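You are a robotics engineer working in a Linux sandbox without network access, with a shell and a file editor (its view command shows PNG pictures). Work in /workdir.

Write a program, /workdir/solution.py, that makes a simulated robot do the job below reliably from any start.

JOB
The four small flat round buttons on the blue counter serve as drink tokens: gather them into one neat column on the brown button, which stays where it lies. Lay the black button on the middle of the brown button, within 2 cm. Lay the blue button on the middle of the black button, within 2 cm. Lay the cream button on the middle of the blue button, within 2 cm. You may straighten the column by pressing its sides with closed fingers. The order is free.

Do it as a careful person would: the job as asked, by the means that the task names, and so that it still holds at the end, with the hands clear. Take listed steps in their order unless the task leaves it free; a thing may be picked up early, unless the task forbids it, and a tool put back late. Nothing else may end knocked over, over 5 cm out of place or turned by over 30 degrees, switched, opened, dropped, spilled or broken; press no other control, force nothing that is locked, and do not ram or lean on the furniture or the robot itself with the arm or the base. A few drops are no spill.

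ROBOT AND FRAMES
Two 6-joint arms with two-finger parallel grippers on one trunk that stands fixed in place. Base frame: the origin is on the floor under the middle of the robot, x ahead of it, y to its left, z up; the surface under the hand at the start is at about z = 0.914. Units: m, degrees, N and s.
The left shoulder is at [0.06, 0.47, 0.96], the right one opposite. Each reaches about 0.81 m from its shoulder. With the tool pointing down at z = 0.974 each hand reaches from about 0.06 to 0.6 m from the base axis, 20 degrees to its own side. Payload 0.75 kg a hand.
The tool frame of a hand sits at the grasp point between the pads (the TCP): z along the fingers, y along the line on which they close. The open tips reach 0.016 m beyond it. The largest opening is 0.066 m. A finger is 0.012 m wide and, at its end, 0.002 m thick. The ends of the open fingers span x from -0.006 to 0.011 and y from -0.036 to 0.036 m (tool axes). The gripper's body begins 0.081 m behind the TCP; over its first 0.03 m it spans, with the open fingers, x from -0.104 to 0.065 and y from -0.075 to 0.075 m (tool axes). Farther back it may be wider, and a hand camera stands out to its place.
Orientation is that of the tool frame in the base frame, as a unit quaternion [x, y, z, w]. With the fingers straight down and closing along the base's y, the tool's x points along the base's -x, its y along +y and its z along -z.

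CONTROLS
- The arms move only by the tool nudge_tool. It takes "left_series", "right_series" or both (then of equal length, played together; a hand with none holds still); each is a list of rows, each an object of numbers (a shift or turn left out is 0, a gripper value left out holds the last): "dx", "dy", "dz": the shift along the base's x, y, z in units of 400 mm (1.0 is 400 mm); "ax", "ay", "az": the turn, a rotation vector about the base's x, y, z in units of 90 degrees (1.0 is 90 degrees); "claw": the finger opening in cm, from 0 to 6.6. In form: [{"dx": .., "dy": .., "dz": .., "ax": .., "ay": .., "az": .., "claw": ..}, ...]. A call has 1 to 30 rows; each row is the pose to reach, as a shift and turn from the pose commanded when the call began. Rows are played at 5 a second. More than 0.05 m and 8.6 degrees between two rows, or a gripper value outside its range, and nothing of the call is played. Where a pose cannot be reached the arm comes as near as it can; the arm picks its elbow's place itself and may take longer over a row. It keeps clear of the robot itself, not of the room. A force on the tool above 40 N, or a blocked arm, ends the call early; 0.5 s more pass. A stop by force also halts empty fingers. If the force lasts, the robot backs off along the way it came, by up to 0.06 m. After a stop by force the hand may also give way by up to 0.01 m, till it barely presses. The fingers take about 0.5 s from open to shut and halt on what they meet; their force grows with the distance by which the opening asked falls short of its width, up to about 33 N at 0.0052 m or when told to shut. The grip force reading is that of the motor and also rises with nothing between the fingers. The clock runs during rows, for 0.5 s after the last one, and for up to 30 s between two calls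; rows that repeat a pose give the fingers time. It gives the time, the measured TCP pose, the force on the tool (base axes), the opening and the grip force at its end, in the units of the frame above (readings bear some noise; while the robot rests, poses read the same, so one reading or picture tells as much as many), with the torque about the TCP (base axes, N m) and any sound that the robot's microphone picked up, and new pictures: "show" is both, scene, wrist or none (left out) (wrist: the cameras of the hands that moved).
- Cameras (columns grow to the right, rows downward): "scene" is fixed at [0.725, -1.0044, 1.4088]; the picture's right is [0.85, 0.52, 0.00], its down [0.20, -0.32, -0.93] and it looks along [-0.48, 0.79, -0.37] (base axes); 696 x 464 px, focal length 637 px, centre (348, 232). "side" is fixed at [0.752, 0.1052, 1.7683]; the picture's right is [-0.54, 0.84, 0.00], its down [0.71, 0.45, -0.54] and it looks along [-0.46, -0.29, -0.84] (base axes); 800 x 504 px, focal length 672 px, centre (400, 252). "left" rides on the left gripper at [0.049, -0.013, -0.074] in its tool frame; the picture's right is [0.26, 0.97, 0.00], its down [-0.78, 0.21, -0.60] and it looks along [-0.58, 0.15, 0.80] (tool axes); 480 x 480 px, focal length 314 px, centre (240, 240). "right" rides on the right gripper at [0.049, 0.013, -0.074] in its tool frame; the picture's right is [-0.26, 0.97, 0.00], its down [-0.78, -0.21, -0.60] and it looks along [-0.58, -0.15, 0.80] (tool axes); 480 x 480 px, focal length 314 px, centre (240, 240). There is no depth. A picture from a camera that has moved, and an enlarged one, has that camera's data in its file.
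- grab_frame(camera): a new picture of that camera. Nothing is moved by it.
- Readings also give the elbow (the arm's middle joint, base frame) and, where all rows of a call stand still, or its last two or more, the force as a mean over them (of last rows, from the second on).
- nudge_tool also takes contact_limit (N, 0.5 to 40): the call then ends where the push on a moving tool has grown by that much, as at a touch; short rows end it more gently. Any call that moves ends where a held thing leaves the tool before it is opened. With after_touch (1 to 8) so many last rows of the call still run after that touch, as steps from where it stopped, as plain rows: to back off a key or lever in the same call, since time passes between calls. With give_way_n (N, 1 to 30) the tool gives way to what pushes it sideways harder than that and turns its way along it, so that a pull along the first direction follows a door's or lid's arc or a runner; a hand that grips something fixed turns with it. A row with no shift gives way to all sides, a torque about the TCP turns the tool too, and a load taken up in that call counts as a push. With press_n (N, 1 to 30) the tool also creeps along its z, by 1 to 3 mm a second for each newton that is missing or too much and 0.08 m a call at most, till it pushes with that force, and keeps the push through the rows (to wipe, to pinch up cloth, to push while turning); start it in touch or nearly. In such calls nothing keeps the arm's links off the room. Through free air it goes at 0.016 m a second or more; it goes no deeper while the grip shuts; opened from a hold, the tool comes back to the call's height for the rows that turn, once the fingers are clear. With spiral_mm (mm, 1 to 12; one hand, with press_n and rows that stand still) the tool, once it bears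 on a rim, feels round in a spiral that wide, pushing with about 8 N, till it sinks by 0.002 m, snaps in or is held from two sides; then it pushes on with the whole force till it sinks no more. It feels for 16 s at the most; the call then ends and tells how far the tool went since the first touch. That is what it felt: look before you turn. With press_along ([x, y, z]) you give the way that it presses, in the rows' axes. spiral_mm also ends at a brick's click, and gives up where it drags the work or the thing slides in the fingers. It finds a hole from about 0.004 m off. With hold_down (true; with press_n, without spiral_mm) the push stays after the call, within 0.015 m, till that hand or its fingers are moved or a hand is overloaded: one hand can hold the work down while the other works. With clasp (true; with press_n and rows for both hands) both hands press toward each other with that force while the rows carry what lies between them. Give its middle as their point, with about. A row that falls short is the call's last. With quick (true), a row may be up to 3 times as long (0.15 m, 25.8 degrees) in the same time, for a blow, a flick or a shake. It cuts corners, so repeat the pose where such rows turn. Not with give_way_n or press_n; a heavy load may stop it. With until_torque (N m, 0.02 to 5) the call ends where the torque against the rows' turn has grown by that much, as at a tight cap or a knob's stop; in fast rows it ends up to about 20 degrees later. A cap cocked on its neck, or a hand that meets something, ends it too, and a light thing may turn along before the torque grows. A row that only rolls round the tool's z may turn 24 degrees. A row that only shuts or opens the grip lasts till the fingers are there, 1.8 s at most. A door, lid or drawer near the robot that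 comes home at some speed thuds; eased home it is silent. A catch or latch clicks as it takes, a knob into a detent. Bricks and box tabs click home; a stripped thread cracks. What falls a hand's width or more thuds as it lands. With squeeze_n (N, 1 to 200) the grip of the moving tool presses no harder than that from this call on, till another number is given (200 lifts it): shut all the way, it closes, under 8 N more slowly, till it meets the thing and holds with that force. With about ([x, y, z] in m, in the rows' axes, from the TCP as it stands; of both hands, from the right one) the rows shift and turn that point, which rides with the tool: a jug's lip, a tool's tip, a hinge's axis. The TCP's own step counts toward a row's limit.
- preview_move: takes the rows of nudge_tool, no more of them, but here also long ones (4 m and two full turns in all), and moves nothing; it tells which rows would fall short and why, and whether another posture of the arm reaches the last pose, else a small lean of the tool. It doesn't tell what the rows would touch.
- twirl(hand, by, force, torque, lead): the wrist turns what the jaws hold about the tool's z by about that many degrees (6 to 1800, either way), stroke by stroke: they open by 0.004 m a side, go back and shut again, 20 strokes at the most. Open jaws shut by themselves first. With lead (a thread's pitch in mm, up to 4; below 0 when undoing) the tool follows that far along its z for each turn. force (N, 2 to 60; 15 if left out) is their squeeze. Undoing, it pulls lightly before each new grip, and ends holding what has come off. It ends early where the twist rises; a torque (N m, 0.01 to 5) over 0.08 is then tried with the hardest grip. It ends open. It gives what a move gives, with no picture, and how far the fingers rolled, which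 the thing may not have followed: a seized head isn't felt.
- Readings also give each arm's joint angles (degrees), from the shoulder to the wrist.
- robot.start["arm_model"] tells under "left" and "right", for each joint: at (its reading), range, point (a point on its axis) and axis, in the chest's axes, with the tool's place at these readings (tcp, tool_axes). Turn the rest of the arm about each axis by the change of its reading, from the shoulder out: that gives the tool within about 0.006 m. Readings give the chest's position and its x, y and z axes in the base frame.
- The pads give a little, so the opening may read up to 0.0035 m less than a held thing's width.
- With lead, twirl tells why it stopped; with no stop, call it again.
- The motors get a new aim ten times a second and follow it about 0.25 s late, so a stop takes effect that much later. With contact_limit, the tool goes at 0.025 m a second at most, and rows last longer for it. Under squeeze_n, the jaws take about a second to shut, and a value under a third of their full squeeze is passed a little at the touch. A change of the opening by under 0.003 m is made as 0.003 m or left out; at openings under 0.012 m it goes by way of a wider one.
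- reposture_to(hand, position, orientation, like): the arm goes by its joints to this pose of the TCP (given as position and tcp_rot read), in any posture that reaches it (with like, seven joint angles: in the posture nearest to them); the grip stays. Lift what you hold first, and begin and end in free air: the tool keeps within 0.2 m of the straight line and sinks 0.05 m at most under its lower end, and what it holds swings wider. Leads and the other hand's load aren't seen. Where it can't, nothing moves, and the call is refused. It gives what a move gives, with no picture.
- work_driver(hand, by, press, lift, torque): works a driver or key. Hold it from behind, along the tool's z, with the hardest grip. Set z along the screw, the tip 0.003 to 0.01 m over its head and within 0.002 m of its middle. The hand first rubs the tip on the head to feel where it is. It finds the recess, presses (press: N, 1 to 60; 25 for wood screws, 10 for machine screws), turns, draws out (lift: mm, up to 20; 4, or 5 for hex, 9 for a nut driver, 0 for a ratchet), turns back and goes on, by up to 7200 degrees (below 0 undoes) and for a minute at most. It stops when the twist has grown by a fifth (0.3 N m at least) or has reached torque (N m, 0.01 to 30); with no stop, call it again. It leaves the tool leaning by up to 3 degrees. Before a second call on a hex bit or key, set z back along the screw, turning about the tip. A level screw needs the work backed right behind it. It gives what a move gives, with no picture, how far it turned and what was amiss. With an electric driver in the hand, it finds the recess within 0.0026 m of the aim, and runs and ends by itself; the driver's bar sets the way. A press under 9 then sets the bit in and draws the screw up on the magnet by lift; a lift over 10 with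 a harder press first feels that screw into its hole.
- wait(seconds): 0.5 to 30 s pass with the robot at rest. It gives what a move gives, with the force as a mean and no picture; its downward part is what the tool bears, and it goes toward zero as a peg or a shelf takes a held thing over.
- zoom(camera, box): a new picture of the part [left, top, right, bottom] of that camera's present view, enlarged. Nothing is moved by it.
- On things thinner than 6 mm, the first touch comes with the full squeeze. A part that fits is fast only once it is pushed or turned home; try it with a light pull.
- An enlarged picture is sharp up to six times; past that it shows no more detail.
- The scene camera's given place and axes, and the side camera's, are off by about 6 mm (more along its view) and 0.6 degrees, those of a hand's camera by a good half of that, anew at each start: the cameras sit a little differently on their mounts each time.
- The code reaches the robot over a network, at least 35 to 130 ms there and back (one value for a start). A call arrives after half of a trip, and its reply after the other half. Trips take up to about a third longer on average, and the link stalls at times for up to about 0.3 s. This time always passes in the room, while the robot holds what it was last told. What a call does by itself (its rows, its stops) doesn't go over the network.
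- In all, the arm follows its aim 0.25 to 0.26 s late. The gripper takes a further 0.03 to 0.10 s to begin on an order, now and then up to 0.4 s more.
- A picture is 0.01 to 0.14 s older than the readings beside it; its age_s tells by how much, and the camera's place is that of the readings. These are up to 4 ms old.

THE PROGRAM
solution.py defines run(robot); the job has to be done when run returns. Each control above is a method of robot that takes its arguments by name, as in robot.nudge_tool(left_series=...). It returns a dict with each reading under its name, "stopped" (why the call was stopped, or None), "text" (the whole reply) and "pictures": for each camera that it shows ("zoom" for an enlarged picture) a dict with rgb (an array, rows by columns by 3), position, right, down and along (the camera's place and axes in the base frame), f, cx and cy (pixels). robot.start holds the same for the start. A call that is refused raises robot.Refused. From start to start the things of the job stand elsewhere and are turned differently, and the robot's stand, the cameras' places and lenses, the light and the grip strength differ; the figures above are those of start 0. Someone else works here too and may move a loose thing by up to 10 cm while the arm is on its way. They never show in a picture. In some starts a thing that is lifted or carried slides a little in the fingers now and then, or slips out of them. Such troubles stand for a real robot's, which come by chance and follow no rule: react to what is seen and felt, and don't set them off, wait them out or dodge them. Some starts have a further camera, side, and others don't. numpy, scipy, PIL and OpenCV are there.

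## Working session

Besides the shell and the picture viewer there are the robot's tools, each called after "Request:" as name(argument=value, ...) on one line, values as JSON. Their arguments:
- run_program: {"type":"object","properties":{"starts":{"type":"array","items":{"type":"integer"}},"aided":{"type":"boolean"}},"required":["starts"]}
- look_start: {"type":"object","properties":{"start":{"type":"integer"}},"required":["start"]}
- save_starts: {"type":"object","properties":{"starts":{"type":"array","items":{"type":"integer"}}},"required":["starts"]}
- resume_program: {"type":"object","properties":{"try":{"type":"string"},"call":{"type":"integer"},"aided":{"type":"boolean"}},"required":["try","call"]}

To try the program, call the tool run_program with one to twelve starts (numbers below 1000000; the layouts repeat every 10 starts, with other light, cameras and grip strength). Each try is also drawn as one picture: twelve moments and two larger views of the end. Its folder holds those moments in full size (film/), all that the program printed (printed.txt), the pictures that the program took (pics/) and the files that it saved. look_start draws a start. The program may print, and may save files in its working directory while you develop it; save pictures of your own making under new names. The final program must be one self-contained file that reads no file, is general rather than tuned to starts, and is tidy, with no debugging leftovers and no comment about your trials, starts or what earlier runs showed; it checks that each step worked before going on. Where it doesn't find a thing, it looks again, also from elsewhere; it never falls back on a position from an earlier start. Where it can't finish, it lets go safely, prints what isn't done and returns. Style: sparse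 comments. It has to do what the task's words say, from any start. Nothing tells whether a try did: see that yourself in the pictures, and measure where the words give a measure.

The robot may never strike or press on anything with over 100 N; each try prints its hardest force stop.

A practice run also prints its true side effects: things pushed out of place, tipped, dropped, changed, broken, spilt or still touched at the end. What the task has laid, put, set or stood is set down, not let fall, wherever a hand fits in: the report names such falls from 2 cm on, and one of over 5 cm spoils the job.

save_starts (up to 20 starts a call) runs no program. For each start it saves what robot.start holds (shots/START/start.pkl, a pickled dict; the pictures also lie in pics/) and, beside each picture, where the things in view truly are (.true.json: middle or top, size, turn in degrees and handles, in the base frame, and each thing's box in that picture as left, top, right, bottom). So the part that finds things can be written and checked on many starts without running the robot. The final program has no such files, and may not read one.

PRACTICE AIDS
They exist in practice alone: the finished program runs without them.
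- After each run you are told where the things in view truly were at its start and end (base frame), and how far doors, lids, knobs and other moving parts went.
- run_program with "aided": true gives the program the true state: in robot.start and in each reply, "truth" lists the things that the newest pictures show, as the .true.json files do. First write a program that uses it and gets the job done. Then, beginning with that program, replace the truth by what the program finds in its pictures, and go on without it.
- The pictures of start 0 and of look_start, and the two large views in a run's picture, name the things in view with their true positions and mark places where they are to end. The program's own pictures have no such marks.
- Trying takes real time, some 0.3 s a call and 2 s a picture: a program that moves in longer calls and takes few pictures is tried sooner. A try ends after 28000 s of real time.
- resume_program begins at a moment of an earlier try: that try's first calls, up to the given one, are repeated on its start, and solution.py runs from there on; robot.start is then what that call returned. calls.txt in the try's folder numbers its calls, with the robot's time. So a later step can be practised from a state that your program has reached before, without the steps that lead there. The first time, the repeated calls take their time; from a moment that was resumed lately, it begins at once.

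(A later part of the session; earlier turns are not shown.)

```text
park       t=131.6 cmd=[ 0.28 -0.38  1.12] err=[1.8 2.1 3.3] rerr=[0.7 0.3 0.3] F=[8.8, 5.1, 6.4] w=0.0661 g=0.1 stop=None

start 24: the program ran to its end; ended at 117 s after 92 calls; force stops 0; side effects: none; picture: runs/003_start24/film.png
truly, at the start (base frame, m): coat button middle [0.456, 0.003, 0.916], turned -133.0 degrees; coat button middle [0.422, 0.12, 0.916], turned 130.0 degrees; coat button middle [0.481, 0.231, 0.916], turned 28.0 degrees; coat button middle [0.576, 0.122, 0.916], turned -61.0 degrees; egg middle [0.4, -0.14, 0.939], turned 90.0 degrees; egg dish middle [0.4, -0.14, 0.925], turned 90.0 degrees; slow cooker heat dial middle [0.503, 0.43, 0.966], turned to 210.0 degrees (shut 210.0, open 0.0); small measuring beaker middle [0.4, -0.28, 0.952], turned 90.0 degrees; tea towel middle [0.391, 0.48, 0.917], its own corners [[0.485, 0.618, 0.915], [0.48, 0.619, 0.917], [0.48, 0.609, 0.918], [0.483, 0.608, 0.919]], 27% lying open; soda flask middle [0.625, 0.0, 1.063], turned 90.0 degrees; soda maker sealing collar middle [0.613, 0.0, 1.208], slid to 0.0 (shut 0.0, open 0.008); slow cooker lid middle [0.633, 0.43, 1.119], turned -90.0 degrees; canning drawer middle [0.513, -0.072, 0.76], slid to 0.0 (shut 0.0, open 0.4); slow cooker middle [0.633, 0.43, 1.004], turned -90.0 degrees; egg cooker lid middle [0.618, -0.3, 1.045], turned to -0.0 degrees (shut 0.0, open 100.0); soda maker middle [0.68, 0.0, 1.104], turned -90.0 degrees
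truly, at the end (base frame, m): coat button middle [0.456, 0.003, 0.916], turned -133.0 degrees; coat button middle [0.422, 0.12, 0.916], turned 130.0 degrees; coat button middle [0.481, 0.231, 0.916], turned 28.0 degrees; coat button middle [0.576, 0.122, 0.916], turned -61.0 degrees; small measuring beaker middle [0.4, -0.28, 0.952], turned 90.0 degrees; snack bowl middle [0.39, -0.5, 0.94], turned 90.0 degrees; tea towel middle [0.391, 0.48, 0.917], its own corners [[0.485, 0.618, 0.915], [0.48, 0.619, 0.917], [0.48, 0.609, 0.918], [0.483, 0.608, 0.919]], 27% lying open; slow cooker heat dial middle [0.503, 0.43, 0.966], turned to 210.0 degrees (shut 210.0, open 0.0); egg middle [0.4, -0.14, 0.939], turned 90.0 degrees; egg cooker start button middle [0.533, -0.288, 0.936], slid to -0.0 (shut 0.0, open 0.002); egg dish middle [0.4, -0.14, 0.925], turned 90.0 degrees; egg cooker lid middle [0.618, -0.3, 1.045], turned to -0.0 degrees (shut 0.0, open 100.0); slow cooker lid middle [0.633, 0.43, 1.119], turned -90.0 degrees; slow cooker middle [0.633, 0.43, 1.004], turned -90.0 degrees; egg cooker middle [0.626, -0.3, 0.956], turned -90.0 degrees
truly, parts that move: slow cooker heat dial turns from 210 (shut) to 0 (open) degrees: 210 at the start, 210 to 210 on the way, 210 at the end; soda maker sealing collar slides from 0 (shut) to 8 (open) mm: 0 at the start, 0 to 0 on the way, 0 at the end; canning drawer slides from 0 (shut) to 400 (open) mm: 0 at the start, 0 to 0 on the way, 0 at the end; egg cooker lid turns from 0 (shut) to 100 (open) degrees: -0 at the start, -0 to -0 on the way, -0 at the end; linen top drawer slides from 0 (shut) to 400 (open) mm: -0 at the start, -0 to -0 on the way, -0 at the end; soda maker gas button slides from 0 (shut) to 11 (open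) mm: -0 at the start, -0 to -0 on the way, -0 at the end; egg cooker start button slides from 0 (shut) to 2 (open) mm: -0 at the start, -0 to -0 on the way, -0 at the end
w=0.0659 g=0.1 stop=None
survey     t=91.0 cmd=[ 0.28  -0.18   1.134] err=[-0.7 -2.1  5.8] rerr=[0.6 0.1 0.1] F=[-7.4, -13.3, -13.1] w=0.0659 g=0.1 stop=None
survey     t=92.6 cmd=[ 0.27  -0.09   1.114] err=[-0.5 -1.5  4.4] rerr=[0.4 0.1 0.2] F=[-7.9, -18.9, -13.0] w=0.0659 g=0.0 stop=None
survey     t=94.4 cmd=[ 0.27  -0.09   1.114] err=[ 0.6  4.  -4.6] rerr=[-0.6  1.4 -0. ] F=[8.6, 17.9, 9.8] w=0.0659 g=0.1 stop=None
survey     t=96.0 cmd=[ 0.26  -0.08   1.024] err=[ 0.7 -0.2 -2.6] rerr=[-0.7  1.4  0.4] F=[7.8, 16.5, 5.5] w=0.0659 g=0.0 stop=None
survey     t=97.6 cmd=[ 0.27  -0.18   1.024] err=[-0.6  0.7  2.6] rerr=[0.4 0.6 0.5] F=[4.2, 8.3, -0.2] w=0.0659 g=0.1 stop=None
survey     t=99.4 cmd=[ 0.28  -0.3    1.034] err=[-0.1  0.4  7. ] rerr=[0.8 0.9 0.4] F=[9.2, 8.9, 4.5] w=0.0659 g=0.0 stop=None
right black (np.float64(0.030407992242450544), 25, 0)
far black  t=102.2 cmd=[ 0.4102 -0.0517  1.021 ] err=[-1.  -4.6  1.3] rerr=[0.6 1.2 0.1] F=[-12.4, -16.4, -8.7] w=0.0441 g=0.0 stop=None
hi black   t=103.6 cmd=[0.4552 0.002  0.991 ] err=[-1.6 -3.8  0.6] rerr=[0.6 1.2 0.3] F=[-18.8, -22.4, -9.1] w=0.0441 g=0.1 stop=None
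lo black   t=104.8 cmd=[0.4567 0.0058 0.9555] err=[-0.3 -2.9  6.9] rerr=[0.7 1.  0.2] F=[6.1, 5.8, 7.0] w=0.0441 g=0.1 stop=None
d          t=105.8 cmd=[0.4555 0.0049 0.9361] err=[-0.3 -2.7  6.7] rerr=[0.7 1.  0.2] F=[5.9, 5.3, 8.0] w=0.0441 g=0.0 stop=None
step       t=106.6 cmd=[0.4555 0.0049 0.9341] err=[-0.2 -2.9  6.5] rerr=[0.7 1.  0.2] F=[2.2, 3.5, 6.2] w=0.0441 g=0.0 stop=None
step       t=107.5 cmd=[0.4555 0.0049 0.9321] err=[-0.8 -3.2  5.2] rerr=[0.5 1.1 0.2] F=[4.4, 4.4, 6.0] w=0.0441 g=0.0 stop=None
step       t=108.2 cmd=[0.4555 0.0049 0.9301] err=[-0.7 -3.   6.8] rerr=[0.6 1.  0.2] F=[0.5, 2.0, 7.4] w=0.0439 g=0.1 stop=None
touch black t=109.2 cmd=[0.4555 0.0049 0.9281] err=[-0.6 -2.8  8.7] rerr=[0.6 0.9 0.4] F=[8.4, 9.8, 14.1] w=0.0439 g=0.1 stop=None
   TOUCH right black tcp-nominal [-0.3  0.1  5.8]
up         t=110.6 cmd=[0.4552 0.002  1.011 ] err=[-2.2 -1.9 -2.1] rerr=[0.1 1.4 0.4] F=[-18.0, -22.5, -10.4] w=0.0441 g=0.1 stop=None
back       t=112.2 cmd=[ 0.391  -0.0747  1.031 ] err=[ 0.1  1.4 -8.8] rerr=[-0.8  2.2  0.3] F=[13.7, 16.2, 5.5] w=0.0441 g=0.0 stop=None
up         t=113.2 cmd=[ 0.391  -0.0747  1.06  ] err=[ -0.5   0.3 -14.4] rerr=[-1.1  2.5  0.4] F=[-2.7, -2.2, -10.4] w=0.0441 g=0.0 stop=None
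park       t=116.5 cmd=[ 0.28 -0.38  1.12] err=[2.6 0.9 8.6] rerr=[1.2 0.3 0.1] F=[9.4, 4.6, 7.4] w=0.0659 g=0.1 stop=None

start 25: the program ran to its end; ended at 130 s after 99 calls; force stops 0; side effects: none; picture: runs/003_start25/film.png
truly, at the start (base frame, m): coat button middle [0.465, -0.097, 0.916], turned 79.0 degrees; coat button middle [0.397, -0.028, 0.916], turned -36.0 degrees; coat button middle [0.456, 0.102, 0.916], turned -59.0 degrees; coat button middle [0.489, -0.022, 0.916], turned 146.0 degrees; egg middle [0.4, -0.34, 0.939], turned 90.0 degrees; egg dish middle [0.4, -0.34, 0.925], turned 90.0 degrees; tea towel middle [0.391, 0.28, 0.917], its own corners [[0.486, 0.418, 0.915], [0.48, 0.419, 0.917], [0.48, 0.409, 0.918], [0.483, 0.407, 0.919]], 27% lying open; slow cooker heat dial middle [0.503, 0.23, 0.966], turned to 210.0 degrees (shut 210.0, open 0.0); soda flask middle [0.625, -0.2, 1.063], turned 90.0 degrees; soda maker sealing collar middle [0.613, -0.2, 1.208], slid to 0.0 (shut 0.0, open 0.008); small measuring beaker middle [0.4, -0.48, 0.952], turned 90.0 degrees; slow cooker lid middle [0.633, 0.23, 1.119], turned -90.0 degrees; canning drawer middle [0.513, -0.272, 0.76], slid to 0.0 (shut 0.0, open 0.4); slow cooker middle [0.633, 0.23, 1.004], turned -90.0 degrees; linen top drawer middle [0.513, 0.211, 0.76], slid to -0.0 (shut 0.0, open 0.4); soda maker middle [0.68, -0.2, 1.104], turned -90.0 degrees
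truly, at the end (base frame, m): coat button middle [0.465, -0.097, 0.916], turned 79.0 degrees; coat button middle [0.397, -0.028, 0.916], turned -36.0 degrees; coat button middle [0.456, 0.102, 0.916], turned -59.0 degrees; coat button middle [0.489, -0.022, 0.916], turned 146.0 degrees; egg middle [0.4, -0.34, 0.939], turned 90.0 degrees; small measuring beaker middle [0.4, -0.48, 0.952], turned 90.0 degrees; egg dish middle [0.4, -0.34, 0.925], turned 90.0 degrees; tea towel middle [0.391, 0.28, 0.917], its own corners [[0.486, 0.418, 0.915], [0.48, 0.419, 0.917], [0.48, 0.409, 0.918], [0.483, 0.407, 0.919]], 27% lying open; slow cooker heat dial middle [0.503, 0.23, 0.966], turned to 210.0 degrees (shut 210.0, open 0.0); egg cooker start button middle [0.533, -0.488, 0.936], slid to -0.0 (shut 0.0, open 0.002); egg cooker lid middle [0.618, -0.5, 1.045], turned to -0.0 degrees (shut 0.0, open 100.0); slow cooker lid middle [0.633, 0.23, 1.119], turned -90.0 degrees; soda maker sealing collar middle [0.613, -0.2, 1.208], slid to 0.0 (shut 0.0, open 0.008); snack bowl middle [0.39, -0.7, 0.94], turned 90.0 degrees; soda flask middle [0.625, -0.2, 1.063], turned 90.0 degrees; egg cooker middle [0.626, -0.5, 0.956], turned -90.0 degrees
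truly, parts that move: slow cooker heat dial turns from 210 (shut) to 0 (open) degrees: 210 at the start, 210 to 210 on the way, 210 at the end; soda maker sealing collar slides from 0 (shut) to 8 (open) mm: 0 at the start, 0 to 0 on the way, 0 at the end; canning drawer slides from 0 (shut) to 400 (open) mm: 0 at the start, 0 to 0 on the way, 0 at the end; linen top drawer slides from 0 (shut) to 400 (open) mm: -0 at the start, -0 to -0 on the way, -0 at the end; egg cooker start button slides from 0 (shut) to 2 (open) mm: -0 at the start, -0 to -0 on the way, -0 at the end; egg cooker lid turns from 0 (shut) to 100 (open) degrees: -0 at the start, -0 to -0 on the way, -0 at the end
] err=[-0.7 -1.   9.1] rerr=[0.6 0.3 0.3] F=[2.8, 3.1, 15.1] w=0.0438 g=0.1 stop=None
   TOUCH right brown tcp-nominal [0.6 0.3 0.8]
up         t=109.4 cmd=[ 0.3962 -0.0291  1.011 ] err=[ -1.6  -1.  -23.9] rerr=[-1.8  2.4  0.3] F=[0.7, 1.2, -8.7] w=0.0439 g=0.0 stop=None
back       t=111.1 cmd=[ 0.3356 -0.1086  1.031 ] err=[  0.6   1.1 -10.4] rerr=[-0.8  1.7  0.2] F=[9.9, 13.7, 2.3] w=0.0439 g=0.0 stop=None
right cream (0.0494, 25, 0)
far cream  t=112.8 cmd=[ 0.4397 -0.0735  1.021 ] err=[-4.6 -1.8 -0.2] rerr=[0.3 0.8 0.6] F=[-13.9, -12.8, -6.0] w=0.0439 g=0.0 stop=None
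hi cream   t=114.2 cmd=[ 0.4881 -0.023   0.991 ] err=[-3.6 -1.  -2.7] rerr=[0.1 1.  0.6] F=[-19.5, -19.3, -7.2] w=0.0439 g=0.0 stop=None
lo cream   t=115.5 cmd=[ 0.4917 -0.0219  0.9588] err=[-2.5  0.   2.8] rerr=[0.5 0.7 0.4] F=[2.2, 2.7, 5.9] w=0.0439 g=0.0 stop=None
d          t=116.5 cmd=[ 0.4906 -0.023   0.9402] err=[-2.  -0.2  2.3] rerr=[0.4 0.7 0.3] F=[2.1, 3.4, 6.1] w=0.0439 g=0.1 stop=None
step       t=117.4 cmd=[ 0.4906 -0.023   0.9382] err=[-1.7 -0.2  2.8] rerr=[0.5 0.6 0.2] F=[2.2, 2.7, 6.3] w=0.0439 g=0.0 stop=None
step       t=118.3 cmd=[ 0.4906 -0.023   0.9362] err=[-1.6 -0.2  2.5] rerr=[0.4 0.7 0.3] F=[2.6, 3.1, 5.2] w=0.0439 g=0.1 stop=None
step       t=119.2 cmd=[ 0.4906 -0.023   0.9342] err=[-1.9 -0.3  2.9] rerr=[0.5 0.6 0.2] F=[2.4, 3.1, 5.9] w=0.0439 g=0.1 stop=None
step       t=120.0 cmd=[ 0.4906 -0.023   0.9322] err=[-1.9 -0.6  2.2] rerr=[0.4 0.7 0.3] F=[3.0, 4.5, 6.4] w=0.0439 g=0.1 stop=None
step       t=120.8 cmd=[ 0.4906 -0.023   0.9302] err=[-2.1 -0.9  2.3] rerr=[0.3 0.7 0.2] F=[-6.2, -4.6, 3.8] w=0.0439 g=0.1 stop=None
step       t=121.6 cmd=[ 0.4906 -0.023   0.9282] err=[-1.8 -0.6  4.3] rerr=[0.5 0.5 0.4] F=[0.2, -0.2, 7.7] w=0.0439 g=0.0 stop=None
touch cream t=122.6 cmd=[ 0.4906 -0.023   0.9262] err=[-1.7 -0.3  6. ] rerr=[0.5 0.5 0.4] F=[9.6, 10.2, 14.0] w=0.0439 g=0.0 stop=None
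   TOUCH right cream tcp-nominal [ 0.8 -0.3  1.2]
up         t=124.1 cmd=[ 0.4881 -0.023   1.011 ] err=[-0.9 -1.8 -7.1] rerr=[-0.1  1.3  0.4] F=[-16.9, -17.7, -9.2] w=0.0439 g=0.0 stop=None
back       t=125.8 cmd=[ 0.4189 -0.0952  1.031 ] err=[  1.8   0.7 -15.1] rerr=[-0.9  2.   0.2] F=[14.4, 15.9, 2.9] w=0.0439 g=0.1 stop=None
up         t=126.8 cmd=[ 0.4189 -0.0952  1.06  ] err=[  0.9  -0.1 -20.3] rerr=[-1.2  2.3  0.3] F=[0.6, -0.3, -8.3] w=0.0439 g=0.1 stop=None
park       t=129.8 cmd=[ 0.28 -0.38  1.12] err=[2.4 1.2 2.3] rerr=[0.7 0.4 0.3] F=[10.6, 5.2, 7.7] w=0.066 g=0.0 stop=None

start 26: the program ran to its end; ended at 130 s after 108 calls; force stops 0; side effects: none; picture: runs/003_start26/film.png
truly, at the start (base frame, m): coat button middle [0.47, -0.008, 0.916], turned -21.0 degrees; coat button middle [0.375, 0.033, 0.916], turned 145.0 degrees; coat button middle [0.463, 0.157, 0.916], turned -104.0 degrees; coat button middle [0.553, 0.089, 0.916], turned -107.0 degrees; snack bowl middle [0.39, -0.6, 0.94], turned 90.0 degrees; cup of popcorn kernels middle [0.4, -0.79, 0.949], turned 90.0 degrees; slow cooker heat dial middle [0.503, 0.33, 0.966], turned to 210.0 degrees (shut 210.0, open 0.0); tea towel middle [0.391, 0.38, 0.917], its own corners [[0.486, 0.518, 0.915], [0.48, 0.519, 0.917], [0.48, 0.509, 0.918], [0.483, 0.507, 0.919]], 27% lying open; small measuring beaker middle [0.4, -0.38, 0.952], turned 90.0 degrees; egg middle [0.669, -0.651, 0.948], turned -161.0 degrees; big popcorn bowl middle [0.462, -0.98, 0.974], turned 90.0 degrees; egg middle [0.703, -0.657, 0.981], turned -42.0 degrees; egg cooker start button middle [0.533, -0.388, 0.936], slid to -0.0 (shut 0.0, open 0.002); egg middle [0.702, -0.68, 0.949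], turned 89.0 degrees; cereal bowl middle [0.7, -0.65, 0.948], turned 90.0 degrees; egg middle [0.7, -0.618, 0.954], turned -33.0 degrees
truly, at the end (base frame, m): coat button middle [0.47, -0.008, 0.916], turned -21.0 degrees; coat button middle [0.375, 0.033, 0.916], turned 145.0 degrees; coat button middle [0.463, 0.157, 0.916], turned -104.0 degrees; coat button middle [0.553, 0.089, 0.916], turned -107.0 degrees; small measuring beaker middle [0.4, -0.38, 0.952], turned 90.0 degrees; tea towel middle [0.391, 0.38, 0.917], its own corners [[0.486, 0.518, 0.915], [0.48, 0.519, 0.917], [0.48, 0.509, 0.918], [0.483, 0.507, 0.919]], 27% lying open; egg middle [0.4, -0.24, 0.939], turned 90.0 degrees; egg dish middle [0.4, -0.24, 0.925], turned 90.0 degrees; slow cooker heat dial middle [0.503, 0.33, 0.966], turned to 210.0 degrees (shut 210.0, open 0.0); snack bowl middle [0.39, -0.6, 0.94], turned 90.0 degrees; egg cooker start button middle [0.533, -0.388, 0.936], slid to -0.0 (shut 0.0, open 0.002); egg cooker lid middle [0.618, -0.4, 1.045], turned to -0.0 degrees (shut 0.0, open 100.0); slow cooker lid middle [0.633, 0.33, 1.119], turned -90.0 degrees; slow cooker middle [0.633, 0.33, 1.004], turned -90.0 degrees; egg cooker middle [0.626, -0.4, 0.956], turned -90.0 degrees; soda maker sealing collar middle [0.613, -0.1, 1.208], slid to 0.0 (shut 0.0, open 0.008)
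truly, parts that move: slow cooker heat dial turns from 210 (shut) to 0 (open) degrees: 210 at the start, 210 to 210 on the way, 210 at the end; egg cooker start button slides from 0 (shut) to 2 (open) mm: -0 at the start, -0 to -0 on the way, -0 at the end; egg cooker lid turns from 0 (shut) to 100 (open) degrees: -0 at the start, -0 to -0 on the way, -0 at the end; linen top drawer slides from 0 (shut) to 400 (open) mm: -0 at the start, -0 to -0 on the way, -0 at the end; soda maker sealing collar slides from 0 (shut) to 8 (open) mm: 0 at the start, 0 to 0 on the way, 0 at the end; soda maker gas button slides from 0 (shut) to 11 (open) mm: -0 at the start, -0 to -0 on the way, -0 at the end; canning drawer slides from 0 (shut) to 400 (open) mm: 0 at the start, 0 to 0 on the way, 0 at the end
 err=[ 0.3 -1.7  3.8] rerr=[ 0.2 -0.6 -0.4] F=[8.6, 9.1, 13.8] w=0.0437 g=0.1 stop=None
   TOUCH right black tcp-nominal [-0.7 -0.1  1.9]
up         t=110.5 cmd=[ 0.4691 -0.009   1.011 ] err=[-1.  -0.2 -5.3] rerr=[-0.3 -0.2 -0.5] F=[-17.1, -18.7, -7.8] w=0.044 g=0.0 stop=None
back       t=112.0 cmd=[ 0.4027 -0.0838  1.031 ] err=[  2.1   1.3 -15.6] rerr=[-1.4  0.9 -0.4] F=[12.9, 15.9, 3.8] w=0.044 g=0.0 stop=None
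right brown (0.0494, 25, 0)
far brown  t=113.5 cmd=[ 0.3371 -0.0274  1.021 ] err=[ -0.3  -3.2 -10.7] rerr=[-1.4  0.1 -0.6] F=[-1.4, -4.0, -2.4] w=0.044 g=0.1 stop=None
hi brown   t=114.9 cmd=[0.3743 0.0319 0.991 ] err=[-0.7 -4.1 -4.5] rerr=[-0.5 -0.4 -0.7] F=[-11.5, -18.9, -6.1] w=0.044 g=0.0 stop=None
lo brown   t=116.0 cmd=[0.375  0.036  0.9606] err=[ 2.3 -2.4  3.5] rerr=[-0.1 -0.7 -0.7] F=[2.4, 2.0, 5.9] w=0.044 g=0.0 stop=None
d          t=117.0 cmd=[0.372  0.0342 0.9395] err=[ 0.5 -1.9  1.1] rerr=[-0.2 -0.7 -0.5] F=[3.5, 2.6, 5.5] w=0.044 g=0.0 stop=None
step       t=117.8 cmd=[0.372  0.0342 0.9375] err=[ 0.4 -1.2  0.9] rerr=[-0.1 -0.8 -0.5] F=[2.0, 2.0, 5.7] w=0.044 g=0.1 stop=None
step       t=118.5 cmd=[0.372  0.0342 0.9355] err=[ 0.5 -1.1  1.4] rerr=[-0.2 -0.7 -0.5] F=[-0.2, 0.3, 5.9] w=0.044 g=0.0 stop=None
step       t=119.3 cmd=[0.372  0.0342 0.9335] err=[ 0.7 -0.8  1.8] rerr=[-0.1 -0.8 -0.5] F=[2.8, 3.0, 6.0] w=0.044 g=0.0 stop=None
step       t=120.0 cmd=[0.372  0.0342 0.9315] err=[ 0.8 -0.2  1.7] rerr=[-0.1 -0.8 -0.5] F=[2.7, 2.6, 6.6] w=0.044 g=0.1 stop=None
step       t=120.8 cmd=[0.372  0.0342 0.9295] err=[ 0.8 -0.1  3.2] rerr=[-0.1 -0.8 -0.5] F=[6.2, 7.2, 12.7] w=0.0438 g=0.0 stop=None
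step       t=121.5 cmd=[0.372  0.0342 0.9275] err=[ 0.8 -0.2  5.1] rerr=[ 0.2 -0.8 -0.6] F=[5.7, 9.3, 13.4] w=0.0438 g=0.0 stop=None
touch brown t=122.5 cmd=[0.372  0.0342 0.9255] err=[ 0.8 -0.2  7.1] rerr=[ 0.3 -0.9 -0.6] F=[4.2, 6.8, 14.8] w=0.0438 g=0.0 stop=None
   TOUCH right brown tcp-nominal [-1.5  2.1  1.6]
up         t=123.9 cmd=[0.3743 0.0319 1.011 ] err=[ -0.8   0.1 -20.7] rerr=[-1.9  0.4 -0.6] F=[-4.0, -4.8, -6.3] w=0.044 g=0.0 stop=None
back       t=125.5 cmd=[ 0.3212 -0.0529  1.031 ] err=[  1.5   3.8 -14.7] rerr=[-1.6  0.3 -0.6] F=[10.9, 15.3, 3.4] w=0.044 g=0.0 stop=None
up         t=126.4 cmd=[ 0.3212 -0.0529  1.06  ] err=[  0.5   2.1 -18. ] rerr=[-2.   0.5 -0.5] F=[0.3, 0.2, -8.0] w=0.044 g=0.0 stop=None
park       t=129.6 cmd=[ 0.28 -0.38  1.12] err=[ 1.  -0.7  1.6] rerr=[-0.9 -0.2 -0.1] F=[7.0, 5.4, 2.5] w=0.0659 g=0.1 stop=None

start 27: the program ran to its end; ended at 111 s after 84 calls; force stops 0; side effects: none; picture: runs/003_start27/film.png
truly, at the start (base frame, m): coat button middle [0.5, -0.26, 0.916], turned -25.0 degrees; coat button middle [0.315, -0.144, 0.916], turned -11.0 degrees; coat button middle [0.406, -0.001, 0.916], turned -126.0 degrees; coat button middle [0.576, -0.171, 0.916], turned 18.0 degrees; tea towel middle [0.391, 0.18, 0.917], its own corners [[0.486, 0.318, 0.915], [0.48, 0.319, 0.917], [0.48, 0.309, 0.918], [0.483, 0.308, 0.919]], 27% lying open; egg middle [0.4, -0.44, 0.939], turned 90.0 degrees; slow cooker heat dial middle [0.503, 0.13, 0.966], turned to 210.0 degrees (shut 210.0, open 0.0); egg dish middle [0.4, -0.44, 0.925], turned 90.0 degrees; soda maker sealing collar middle [0.613, -0.3, 1.208], slid to 0.0 (shut 0.0, open 0.008); soda flask middle [0.625, -0.3, 1.063], turned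 90.0 degrees; small measuring beaker middle [0.4, -0.58, 0.952], turned 90.0 degrees; slow cooker lid middle [0.633, 0.13, 1.119], turned -90.0 degrees; slow cooker middle [0.633, 0.13, 1.004], turned -90.0 degrees; linen top drawer middle [0.513, 0.111, 0.76], slid to -0.0 (shut 0.0, open 0.4); soda maker gas button middle [0.65, -0.3, 1.313], slid to -0.0 (shut 0.0, open 0.011); soda maker middle [0.68, -0.3, 1.104], turned -90.0 degrees
truly, at the end (base frame, m): coat button middle [0.499, -0.26, 0.916], turned -24.0 degrees; coat button middle [0.315, -0.144, 0.916], turned -11.0 degrees; coat button middle [0.406, -0.001, 0.916], turned -126.0 degrees; coat button middle [0.576, -0.171, 0.916], turned 18.0 degrees; egg middle [0.4, -0.44, 0.939], turned 90.0 degrees; egg dish middle [0.4, -0.44, 0.925], turned 90.0 degrees; small measuring beaker middle [0.4, -0.58, 0.952], turned 90.0 degrees; tea towel middle [0.391, 0.18, 0.917], its own corners [[0.486, 0.318, 0.915], [0.48, 0.319, 0.917], [0.48, 0.309, 0.918], [0.483, 0.308, 0.919]], 27% lying open; soda maker sealing collar middle [0.613, -0.3, 1.208], slid to 0.0 (shut 0.0, open 0.008); soda flask middle [0.625, -0.3, 1.063], turned 90.0 degrees; slow cooker heat dial middle [0.503, 0.13, 0.966], turned to 210.0 degrees (shut 210.0, open 0.0); egg cooker lid middle [0.618, -0.6, 1.045], turned to -0.0 degrees (shut 0.0, open 100.0); soda maker gas button middle [0.65, -0.3, 1.313], slid to -0.0 (shut 0.0, open 0.011); canning drawer middle [0.513, -0.372, 0.76], slid to 0.0 (shut 0.0, open 0.4); slow cooker lid middle [0.633, 0.13, 1.119], turned -90.0 degrees; egg cooker middle [0.626, -0.6, 0.956], turned -90.0 degrees
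truly, parts that move: slow cooker heat dial turns from 210 (shut) to 0 (open) degrees: 210 at the start, 210 to 210 on the way, 210 at the end; soda maker sealing collar slides from 0 (shut) to 8 (open) mm: 0 at the start, 0 to 0 on the way, 0 at the end; linen top drawer slides from 0 (shut) to 400 (open) mm: -0 at the start, -0 to -0 on the way, -0 at the end; soda maker gas button slides from 0 (shut) to 11 (open) mm: -0 at the start, -0 to -0 on the way, -0 at the end; canning drawer slides from 0 (shut) to 400 (open) mm: 0 at the start, 0 to 0 on the way, 0 at the end; egg cooker lid turns from 0 (shut) to 100 (open) degrees: -0 at the start, -0 to -0 on the way, -0 at the end; egg cooker start button slides from 0 (shut) to 2 (open) mm: -0 at the start, -0 to -0 on the way, -0 at the end; linen middle drawer slides from 0 (shut) to 400 (open) mm: -0 at the start, -0 to -0 on the way, -0 at the end
0.5 0.1 0.1] F=[3.6, 6.0, 14.5] w=0.044 g=0.2 stop=None
touch blue t=89.7 cmd=[ 0.408  -0.0015  0.9293] err=[-2.2 -0.8  5.9] rerr=[0.6 0.2 0.1] F=[3.6, 6.1, 15.2] w=0.0437 g=0.0 stop=None
   TOUCH right blue tcp-nominal [ 0.6 -0.2  4.2]
up         t=91.1 cmd=[ 0.4052 -0.0021  1.011 ] err=[ -1.7  -1.4 -29. ] rerr=[-1.8  2.   0.2] F=[-1.2, -1.6, -8.7] w=0.044 g=0.1 stop=None
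back       t=92.6 cmd=[ 0.3458 -0.0825  1.031 ] err=[ -1.3   1.8 -15.3] rerr=[-1.   1.3  0.2] F=[10.5, 14.5, 5.0] w=0.044 g=0.1 stop=None
right cream (np.float64(0.021146967812642053), 25, -30)
far cream  t=95.1 cmd=[ 0.5047 -0.1711  1.021 ] err=[-3.2 -1.1 -3.6] rerr=[-0.1  0.3  0.5] F=[-15.8, -13.1, -6.1] w=0.044 g=0.0 stop=None
hi cream   t=96.5 cmd=[ 0.5747 -0.171   0.991 ] err=[-3.  -1.4 -3.7] rerr=[-0.2  0.2  0.1] F=[-21.1, -12.7, -7.5] w=0.044 g=0.2 stop=None
lo cream   t=97.7 cmd=[ 0.5777 -0.1696  0.9598] err=[-2.3 -0.4  0.6] rerr=[0.2 0.  0.2] F=[5.1, 3.6, 6.2] w=0.044 g=0.1 stop=None
d          t=98.9 cmd=[ 0.5769 -0.1706  0.9424] err=[-2.1  0.3 -0.4] rerr=[0.1 0.  0.3] F=[4.1, 3.5, 5.4] w=0.044 g=0.2 stop=None
step       t=99.6 cmd=[ 0.5769 -0.1706  0.9404] err=[-2.2  0.2 -0.1] rerr=[0.3 0.  0.2] F=[4.0, 3.8, 5.3] w=0.044 g=0.2 stop=None
step       t=100.4 cmd=[ 0.5769 -0.1706  0.9384] err=[-1.7  0.2 -0.1] rerr=[0.2 0.  0.2] F=[4.1, 3.9, 5.6] w=0.044 g=0.1 stop=None
step       t=101.2 cmd=[ 0.5769 -0.1706  0.9364] err=[-2.1 -0.1 -0.1] rerr=[ 0.3 -0.1  0.1] F=[4.9, 3.1, 5.6] w=0.044 g=0.0 stop=None
step       t=102.0 cmd=[ 0.5769 -0.1706  0.9344] err=[-2.   0.1  1.1] rerr=[ 0.  -0.2  0.3] F=[11.7, 9.1, 13.5] w=0.0443 g=0.6 stop=None
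step       t=102.8 cmd=[ 0.5769 -0.1706  0.9324] err=[-2.   0.1  3.1] rerr=[ 0.2 -0.4  0.2] F=[10.6, 10.5, 13.9] w=0.0443 g=0.7 stop=None
touch cream t=103.8 cmd=[ 0.5769 -0.1706  0.9304] err=[-2.   0.2  5.1] rerr=[ 0.2 -0.4  0.2] F=[2.0, 3.5, 14.1] w=0.0443 g=1.6 stop=None
   TOUCH right cream tcp-nominal [0.2 0.6 4.5]
up         t=105.2 cmd=[ 0.5747 -0.171   1.011 ] err=[-1.5 -0.5 -9.5] rerr=[-0.5  0.5  0. ] F=[-19.0, -13.6, -9.3] w=0.044 g=0.1 stop=None
back       t=106.7 cmd=[ 0.4747 -0.1712  1.031 ] err=[  1.    0.3 -16.8] rerr=[-1.2  1.5 -0. ] F=[16.5, 13.7, 3.4] w=0.044 g=0.0 stop=None
up         t=107.7 cmd=[ 0.4747 -0.1712  1.06  ] err=[  0.9  -0.3 -20.2] rerr=[-1.6  1.6  0. ] F=[0.1, -1.4, -8.9] w=0.044 g=0.1 stop=None
park       t=110.5 cmd=[ 0.28 -0.38  1.12] err=[1.6 2.4 0.6] rerr=[0.  0.1 0. ] F=[9.8, 5.6, 5.6] w=0.0659 g=0.1 stop=None

start 28: the program ran to its end; ended at 116 s after 89 calls; force stops 0; side effects: none; picture: runs/003_start28/film.png
truly, at the start (base frame, m): coat button middle [0.427, 0.002, 0.916], turned 14.0 degrees; coat button middle [0.38, 0.178, 0.916], turned 52.0 degrees; coat button middle [0.479, 0.197, 0.916], turned 118.0 degrees; coat button middle [0.516, 0.103, 0.916], turned 36.0 degrees; cup of popcorn kernels middle [0.4, -0.69, 0.949], turned 90.0 degrees; snack bowl middle [0.39, -0.5, 0.94], turned 90.0 degrees; big popcorn bowl middle [0.462, -0.88, 0.974], turned 90.0 degrees; slow cooker heat dial middle [0.503, 0.43, 0.966], turned to 210.0 degrees (shut 210.0, open 0.0); tea towel middle [0.391, 0.48, 0.917], its own corners [[0.485, 0.618, 0.915], [0.48, 0.619, 0.917], [0.48, 0.609, 0.918], [0.483, 0.608, 0.919]], 27% lying open; egg middle [0.669, -0.551, 0.948], turned -161.0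 degrees; popcorn popper switch middle [0.594, -0.872, 0.944], slid to 0.0 (shut 0.0, open 0.016); tub drawer middle [0.513, -0.555, 0.76], slid to 0.0 (shut 0.0, open 0.4); egg middle [0.703, -0.557, 0.981], turned -42.0 degrees; egg middle [0.702, -0.58, 0.949], turned 89.0 degrees; cereal bowl middle [0.7, -0.55, 0.948], turned 90.0 degrees; egg middle [0.701, -0.518, 0.954], turned -33.0 degrees
truly, at the end (base frame, m): coat button middle [0.427, 0.002, 0.916], turned 14.0 degrees; coat button middle [0.38, 0.178, 0.916], turned 52.0 degrees; coat button middle [0.479, 0.197, 0.916], turned 118.0 degrees; coat button middle [0.516, 0.103, 0.916], turned 36.0 degrees; small measuring beaker middle [0.4, -0.28, 0.952], turned 90.0 degrees; snack bowl middle [0.39, -0.5, 0.94], turned 90.0 degrees; tea towel middle [0.391, 0.48, 0.917], its own corners [[0.485, 0.618, 0.915], [0.48, 0.619, 0.917], [0.48, 0.609, 0.918], [0.483, 0.608, 0.919]], 27% lying open; slow cooker heat dial middle [0.503, 0.43, 0.966], turned to 210.0 degrees (shut 210.0, open 0.0); egg cooker start button middle [0.533, -0.288, 0.936], slid to -0.0 (shut 0.0, open 0.002); egg middle [0.4, -0.14, 0.939], turned 90.0 degrees; egg dish middle [0.4, -0.14, 0.925], turned 90.0 degrees; egg cooker lid middle [0.618, -0.3, 1.045], turned to -0.0 degrees (shut 0.0, open 100.0); slow cooker lid middle [0.633, 0.43, 1.119], turned -90.0 degrees; cup of popcorn kernels middle [0.4, -0.69, 0.949], turned 90.0 degrees; slow cooker middle [0.633, 0.43, 1.004], turned -90.0 degrees; egg cooker middle [0.626, -0.3, 0.956], turned -90.0 degrees
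truly, parts that move: slow cooker heat dial turns from 210 (shut) to 0 (open) degrees: 210 at the start, 210 to 210 on the way, 210 at the end; popcorn popper switch slides from 0 (shut) to 16 (open) mm: 0 at the start, 0 to 0 on the way, 0 at the end; tub drawer slides from 0 (shut) to 400 (open) mm: 0 at the start, 0 to 0 on the way, 0 at the end; egg cooker start button slides from 0 (shut) to 2 (open) mm: -0 at the start, -0 to -0 on the way, -0 at the end; egg cooker lid turns from 0 (shut) to 100 (open) degrees: -0 at the start, -0 to -0 on the way, -0 at the end; soda maker sealing collar slides from 0 (shut) to 8 (open) mm: 0 at the start, 0 to 0 on the way, 0 at the end; soda maker gas button slides from 0 (shut) to 11 (open) mm: -0 at the start, -0 to -0 on the way, -0 at the end; canning drawer slides from 0 (shut) to 400 (open) mm: 0 at the start, 0 to 0 on the way, 0 at the end

survey     t=91.1 cmd=[ 0.27  -0.09   1.114] err=[-0.4 -1.  -0.3] rerr=[-1.  -0.6 -0.2] F=[-7.4, -17.8, -11.7] w=0.066 g=0.2 stop=None
survey     t=93.0 cmd=[ 0.27  -0.09   1.114] err=[  1.    5.6 -11. ] rerr=[-1.8 -0.  -0.2] F=[7.9, 19.0, 9.4] w=0.066 g=0.2 stop=None
survey     t=94.6 cmd=[ 0.26  -0.08   1.024] err=[  1.   -0.4 -10.7] rerr=[-1.9  0.  -0.5] F=[6.3, 16.1, 2.4] w=0.066 g=0.0 stop=None
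survey     t=96.3 cmd=[ 0.27  -0.18   1.024] err=[-0.8  2.8 -4.6] rerr=[-1.5 -0.3  0.1] F=[6.5, 13.8, 1.4] w=0.066 g=0.1 stop=None
survey     t=98.1 cmd=[ 0.28  -0.3    1.034] err=[0.7 1.3 0.3] rerr=[-0.5 -0.2 -0.3] F=[9.4, 9.1, 1.8] w=0.066 g=0.0 stop=None
right black (np.float64(0.025294757527428522), 25, 0)
far black  t=100.9 cmd=[ 0.3832 -0.0543  1.021 ] err=[-0.9 -1.1 -1.2] rerr=[-0.2 -0.3 -0.7] F=[-9.4, -14.4, -5.1] w=0.044 g=0.1 stop=None
hi black   t=102.3 cmd=[0.4262 0.001  0.991 ] err=[-2.  -0.8 -2.3] rerr=[-0.1 -0.2 -0.4] F=[-14.6, -18.3, -6.6] w=0.044 g=0.1 stop=None
lo black   t=103.5 cmd=[0.4282 0.0017 0.9584] err=[-3.  -0.2  2.7] rerr=[ 0.2 -0.5 -0.4] F=[2.1, 3.5, 6.2] w=0.044 g=0.0 stop=None
d          t=104.6 cmd=[0.4292 0.0012 0.9403] err=[-2.7 -0.2  3. ] rerr=[ 0.2 -0.5 -0.4] F=[1.3, 4.1, 6.2] w=0.044 g=0.0 stop=None
step       t=105.4 cmd=[0.4292 0.0012 0.9383] err=[-2.7 -0.1  2.8] rerr=[ 0.2 -0.5 -0.4] F=[1.4, 3.0, 6.8] w=0.044 g=0.1 stop=None
step       t=106.3 cmd=[0.4292 0.0012 0.9363] err=[-2.7 -0.3  1.7] rerr=[-0.  -0.4 -0.3] F=[-1.8, -0.9, 5.7] w=0.044 g=0.2 stop=None
step       t=107.1 cmd=[0.4292 0.0012 0.9343] err=[-2.6 -0.7  0.4] rerr=[-0.  -0.3 -0.4] F=[1.8, 4.4, 6.3] w=0.044 g=0.0 stop=None
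step       t=107.9 cmd=[0.4292 0.0012 0.9323] err=[-2.2 -0.4  2. ] rerr=[ 0.1 -0.4 -0.3] F=[0.3, 0.7, 6.4] w=0.044 g=0.0 stop=None
touch black t=109.0 cmd=[0.4292 0.0012 0.9303] err=[-2.3 -0.3  2.1] rerr=[ 0.2 -0.5 -0.4] F=[2.4, 3.4, 9.1] w=0.0439 g=0.1 stop=None
   TOUCH right black tcp-nominal [ 0.7 -0.1  1.4]
up         t=110.4 cmd=[0.4262 0.001  1.011 ] err=[ -0.7  -0.9 -23.6] rerr=[-1.8  0.9 -0.5] F=[-1.6, -3.6, -7.3] w=0.044 g=0.0 stop=None
back       t=112.0 cmd=[ 0.3648 -0.078   1.031 ] err=[  1.1   1.4 -15.4] rerr=[-1.5  0.8 -0.5] F=[12.3, 15.7, 3.3] w=0.044 g=0.1 stop=None
up         t=113.1 cmd=[ 0.3648 -0.078   1.06  ] err=[  1.    1.5 -19.5] rerr=[-1.7  1.  -0.4] F=[0.2, 0.9, -9.9] w=0.044 g=0.1 stop=None
park       t=116.1 cmd=[ 0.28 -0.38  1.12] err=[5.3 2.8 2.7] rerr=[-0.7 -0.3  0.1] F=[9.7, 6.2, 6.0] w=0.066 g=0.0 stop=None

start 29: the program ran to its end; ended at 104 s after 79 calls; force stops 0; side effects: none; picture: runs/003_start29/film.png
truly, at the start (base frame, m): coat button middle [0.496, -0.177, 0.916], turned -56.0 degrees; coat button middle [0.448, 0.046, 0.916], turned 71.0 degrees; coat button middle [0.507, 0.134, 0.916], turned -46.0 degrees; coat button middle [0.542, -0.125, 0.916], turned 74.0 degrees; snack bowl middle [0.44, -0.65, 0.94], turned 90.0 degrees; cup of popcorn kernels middle [0.45, -0.84, 0.949], turned 90.0 degrees; small measuring beaker middle [0.45, -0.43, 0.952], turned 90.0 degrees; tea towel middle [0.441, 0.33, 0.917], its own corners [[0.536, 0.468, 0.915], [0.53, 0.469, 0.917], [0.53, 0.459, 0.918], [0.533, 0.457, 0.919]], 27% lying open; slow cooker heat dial middle [0.553, 0.28, 0.966], turned to 210.0 degrees (shut 210.0, open 0.0); big popcorn bowl middle [0.512, -1.03, 0.974],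 turned 90.0 degrees; tub drawer middle [0.563, -0.705, 0.76], slid to 0.0 (shut 0.0, open 0.4); egg cooker start button middle [0.583, -0.438, 0.936], slid to -0.0 (shut 0.0, open 0.002); egg middle [0.719, -0.701, 0.948], turned -161.0 degrees; egg middle [0.753, -0.707, 0.981], turned -42.0 degrees; egg middle [0.752, -0.73, 0.949], turned 89.0 degrees
truly, at the end (base frame, m): coat button middle [0.496, -0.177, 0.916], turned -56.0 degrees; coat button middle [0.448, 0.046, 0.916], turned 71.0 degrees; coat button middle [0.507, 0.134, 0.916], turned -46.0 degrees; coat button middle [0.541, -0.126, 0.916], turned 77.0 degrees; small measuring beaker middle [0.45, -0.43, 0.952], turned 90.0 degrees; egg middle [0.45, -0.29, 0.939], turned 90.0 degrees; tea towel middle [0.441, 0.33, 0.917], its own corners [[0.536, 0.468, 0.915], [0.53, 0.469, 0.917], [0.53, 0.459, 0.918], [0.533, 0.457, 0.919]], 27% lying open; egg dish middle [0.45, -0.29, 0.925], turned 90.0 degrees; slow cooker heat dial middle [0.553, 0.28, 0.966], turned to 210.0 degrees (shut 210.0, open 0.0); egg cooker start button middle [0.583, -0.438, 0.936], slid to -0.0 (shut 0.0, open 0.002); snack bowl middle [0.44, -0.65, 0.94], turned 90.0 degrees; egg cooker lid middle [0.668, -0.45, 1.045], turned to -0.0 degrees (shut 0.0, open 100.0); slow cooker lid middle [0.683, 0.28, 1.119], turned -90.0 degrees; egg cooker middle [0.676, -0.45, 0.956], turned -90.0 degrees; slow cooker middle [0.683, 0.28, 1.004], turned -90.0 degrees
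truly, parts that move: slow cooker heat dial turns from 210 (shut) to 0 (open) degrees: 210 at the start, 210 to 210 on the way, 210 at the end; tub drawer slides from 0 (shut) to 400 (open) mm: 0 at the start, 0 to 0 on the way, 0 at the end; egg cooker start button slides from 0 (shut) to 2 (open) mm: -0 at the start, -0 to -0 on the way, -0 at the end; egg cooker lid turns from 0 (shut) to 100 (open) degrees: -0 at the start, -0 to -0 on the way, -0 at the end; linen top drawer slides from 0 (shut) to 400 (open) mm: -0 at the start, -0 to -0 on the way, -0 at the end; soda maker sealing collar slides from 0 (shut) to 8 (open) mm: 0 at the start, 0 to 0 on the way, 0 at the end; canning drawer slides from 0 (shut) to 400 (open) mm: 0 at the start, 0 to 0 on the way, 0 at the end; soda maker gas button slides from 0 (shut) to 11 (open) mm: -0 at the start, -0 to -0 on the way, -0 at the end
0.2 -0.6 -0.5] F=[2.5, 3.1, 6.3] w=0.0439 g=0.1 stop=None
step       t=84.0 cmd=[0.4477 0.0418 0.9392] err=[-2.3  0.6 -1.5] rerr=[-0.6 -0.4 -0.5] F=[5.4, 6.8, 5.4] w=0.0439 g=0.1 stop=None
step       t=84.7 cmd=[0.4477 0.0418 0.9372] err=[-1.9  1.   0.4] rerr=[-0.4 -0.6 -0.5] F=[2.1, 4.8, 4.9] w=0.0439 g=0.1 stop=None
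touch brown t=85.7 cmd=[0.4477 0.0418 0.9352] err=[-1.6  1.1  2.2] rerr=[-0.4 -0.6 -0.5] F=[0.2, 2.2, 7.7] w=0.0439 g=0.1 stop=None
   TOUCH right brown tcp-nominal [ 0.1 -0.4  6.7]
up         t=87.1 cmd=[0.446  0.0433 1.0107] err=[ 0.3 -1.2 -3.3] rerr=[-0.7 -0.3 -0.7] F=[-16.0, -20.3, -7.4] w=0.0439 g=0.0 stop=None
back       t=88.6 cmd=[ 0.3859 -0.0366  1.0307] err=[  2.4   3.  -16.6] rerr=[-2.   0.6 -0.5] F=[12.6, 17.7, 3.4] w=0.0439 g=0.1 stop=None
right cream (np.float64(0.034492541229048594), 32, -30)
far cream  t=90.9 cmd=[ 0.469  -0.1322  1.0207] err=[-3.7  0.2 -2.1] rerr=[-1.2 -0.   0. ] F=[-10.8, -12.0, -3.6] w=0.0439 g=0.1 stop=None
hi cream   t=92.2 cmd=[ 0.5386 -0.1253  0.9907] err=[-2.8 -0.5 -2.1] rerr=[-1.2 -0.1 -0.2] F=[-17.8, -15.1, -5.7] w=0.0439 g=0.1 stop=None
lo cream   t=93.4 cmd=[ 0.5415 -0.1249  0.9579] err=[-0.4  2.2  5. ] rerr=[-0.8 -0.4 -0.2] F=[2.2, 2.6, 6.6] w=0.0439 g=0.1 stop=None
d          t=94.4 cmd=[ 0.539  -0.1275  0.9377] err=[-0.1  2.8  5.7] rerr=[-0.8 -0.4 -0.2] F=[2.5, 3.4, 6.8] w=0.0439 g=0.0 stop=None
step       t=95.2 cmd=[ 0.539  -0.1275  0.9357] err=[0.5 2.4 4.4] rerr=[-0.8 -0.4 -0.2] F=[1.8, 3.5, 6.1] w=0.0439 g=0.1 stop=None
step       t=95.9 cmd=[ 0.539  -0.1275  0.9337] err=[0.1 1.9 3.6] rerr=[-0.8 -0.4 -0.2] F=[7.1, 8.3, 9.5] w=0.0437 g=0.1 stop=None
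step       t=96.7 cmd=[ 0.539  -0.1275  0.9317] err=[0.1 2.1 5.5] rerr=[-0.8 -0.7 -0.2] F=[8.5, 9.7, 13.2] w=0.0436 g=0.0 stop=None
touch cream t=97.6 cmd=[ 0.539  -0.1275  0.9297] err=[0.  2.2 7.4] rerr=[-0.7 -0.7 -0.2] F=[6.2, 8.8, 13.3] w=0.0434 g=0.0 stop=None
   TOUCH right cream tcp-nominal [0.4 0.  6.4]
up         t=99.0 cmd=[ 0.5386 -0.1253  1.0107] err=[ -0.2  -1.  -23.5] rerr=[-2.7  1.6 -0.4] F=[-2.9, -2.7, -7.9] w=0.0439 g=0.1 stop=None
back       t=100.6 cmd=[ 0.4391 -0.1351  1.0307] err=[  1.9   4.5 -15.8] rerr=[-2.3  0.9 -0.3] F=[13.6, 14.8, 1.7] w=0.0439 g=0.0 stop=None
up         t=101.5 cmd=[ 0.4391 -0.1351  1.06  ] err=[  0.9   1.9 -23.4] rerr=[-2.8  1.1 -0.4] F=[1.1, -1.2, -8.8] w=0.0439 g=0.1 stop=None
park       t=104.3 cmd=[ 0.28 -0.38  1.12] err=[3.8 2.6 2.4] rerr=[-1.1 -0.1 -0.1] F=[10.0, 6.5, 7.5] w=0.0661 g=0.0 stop=None
```

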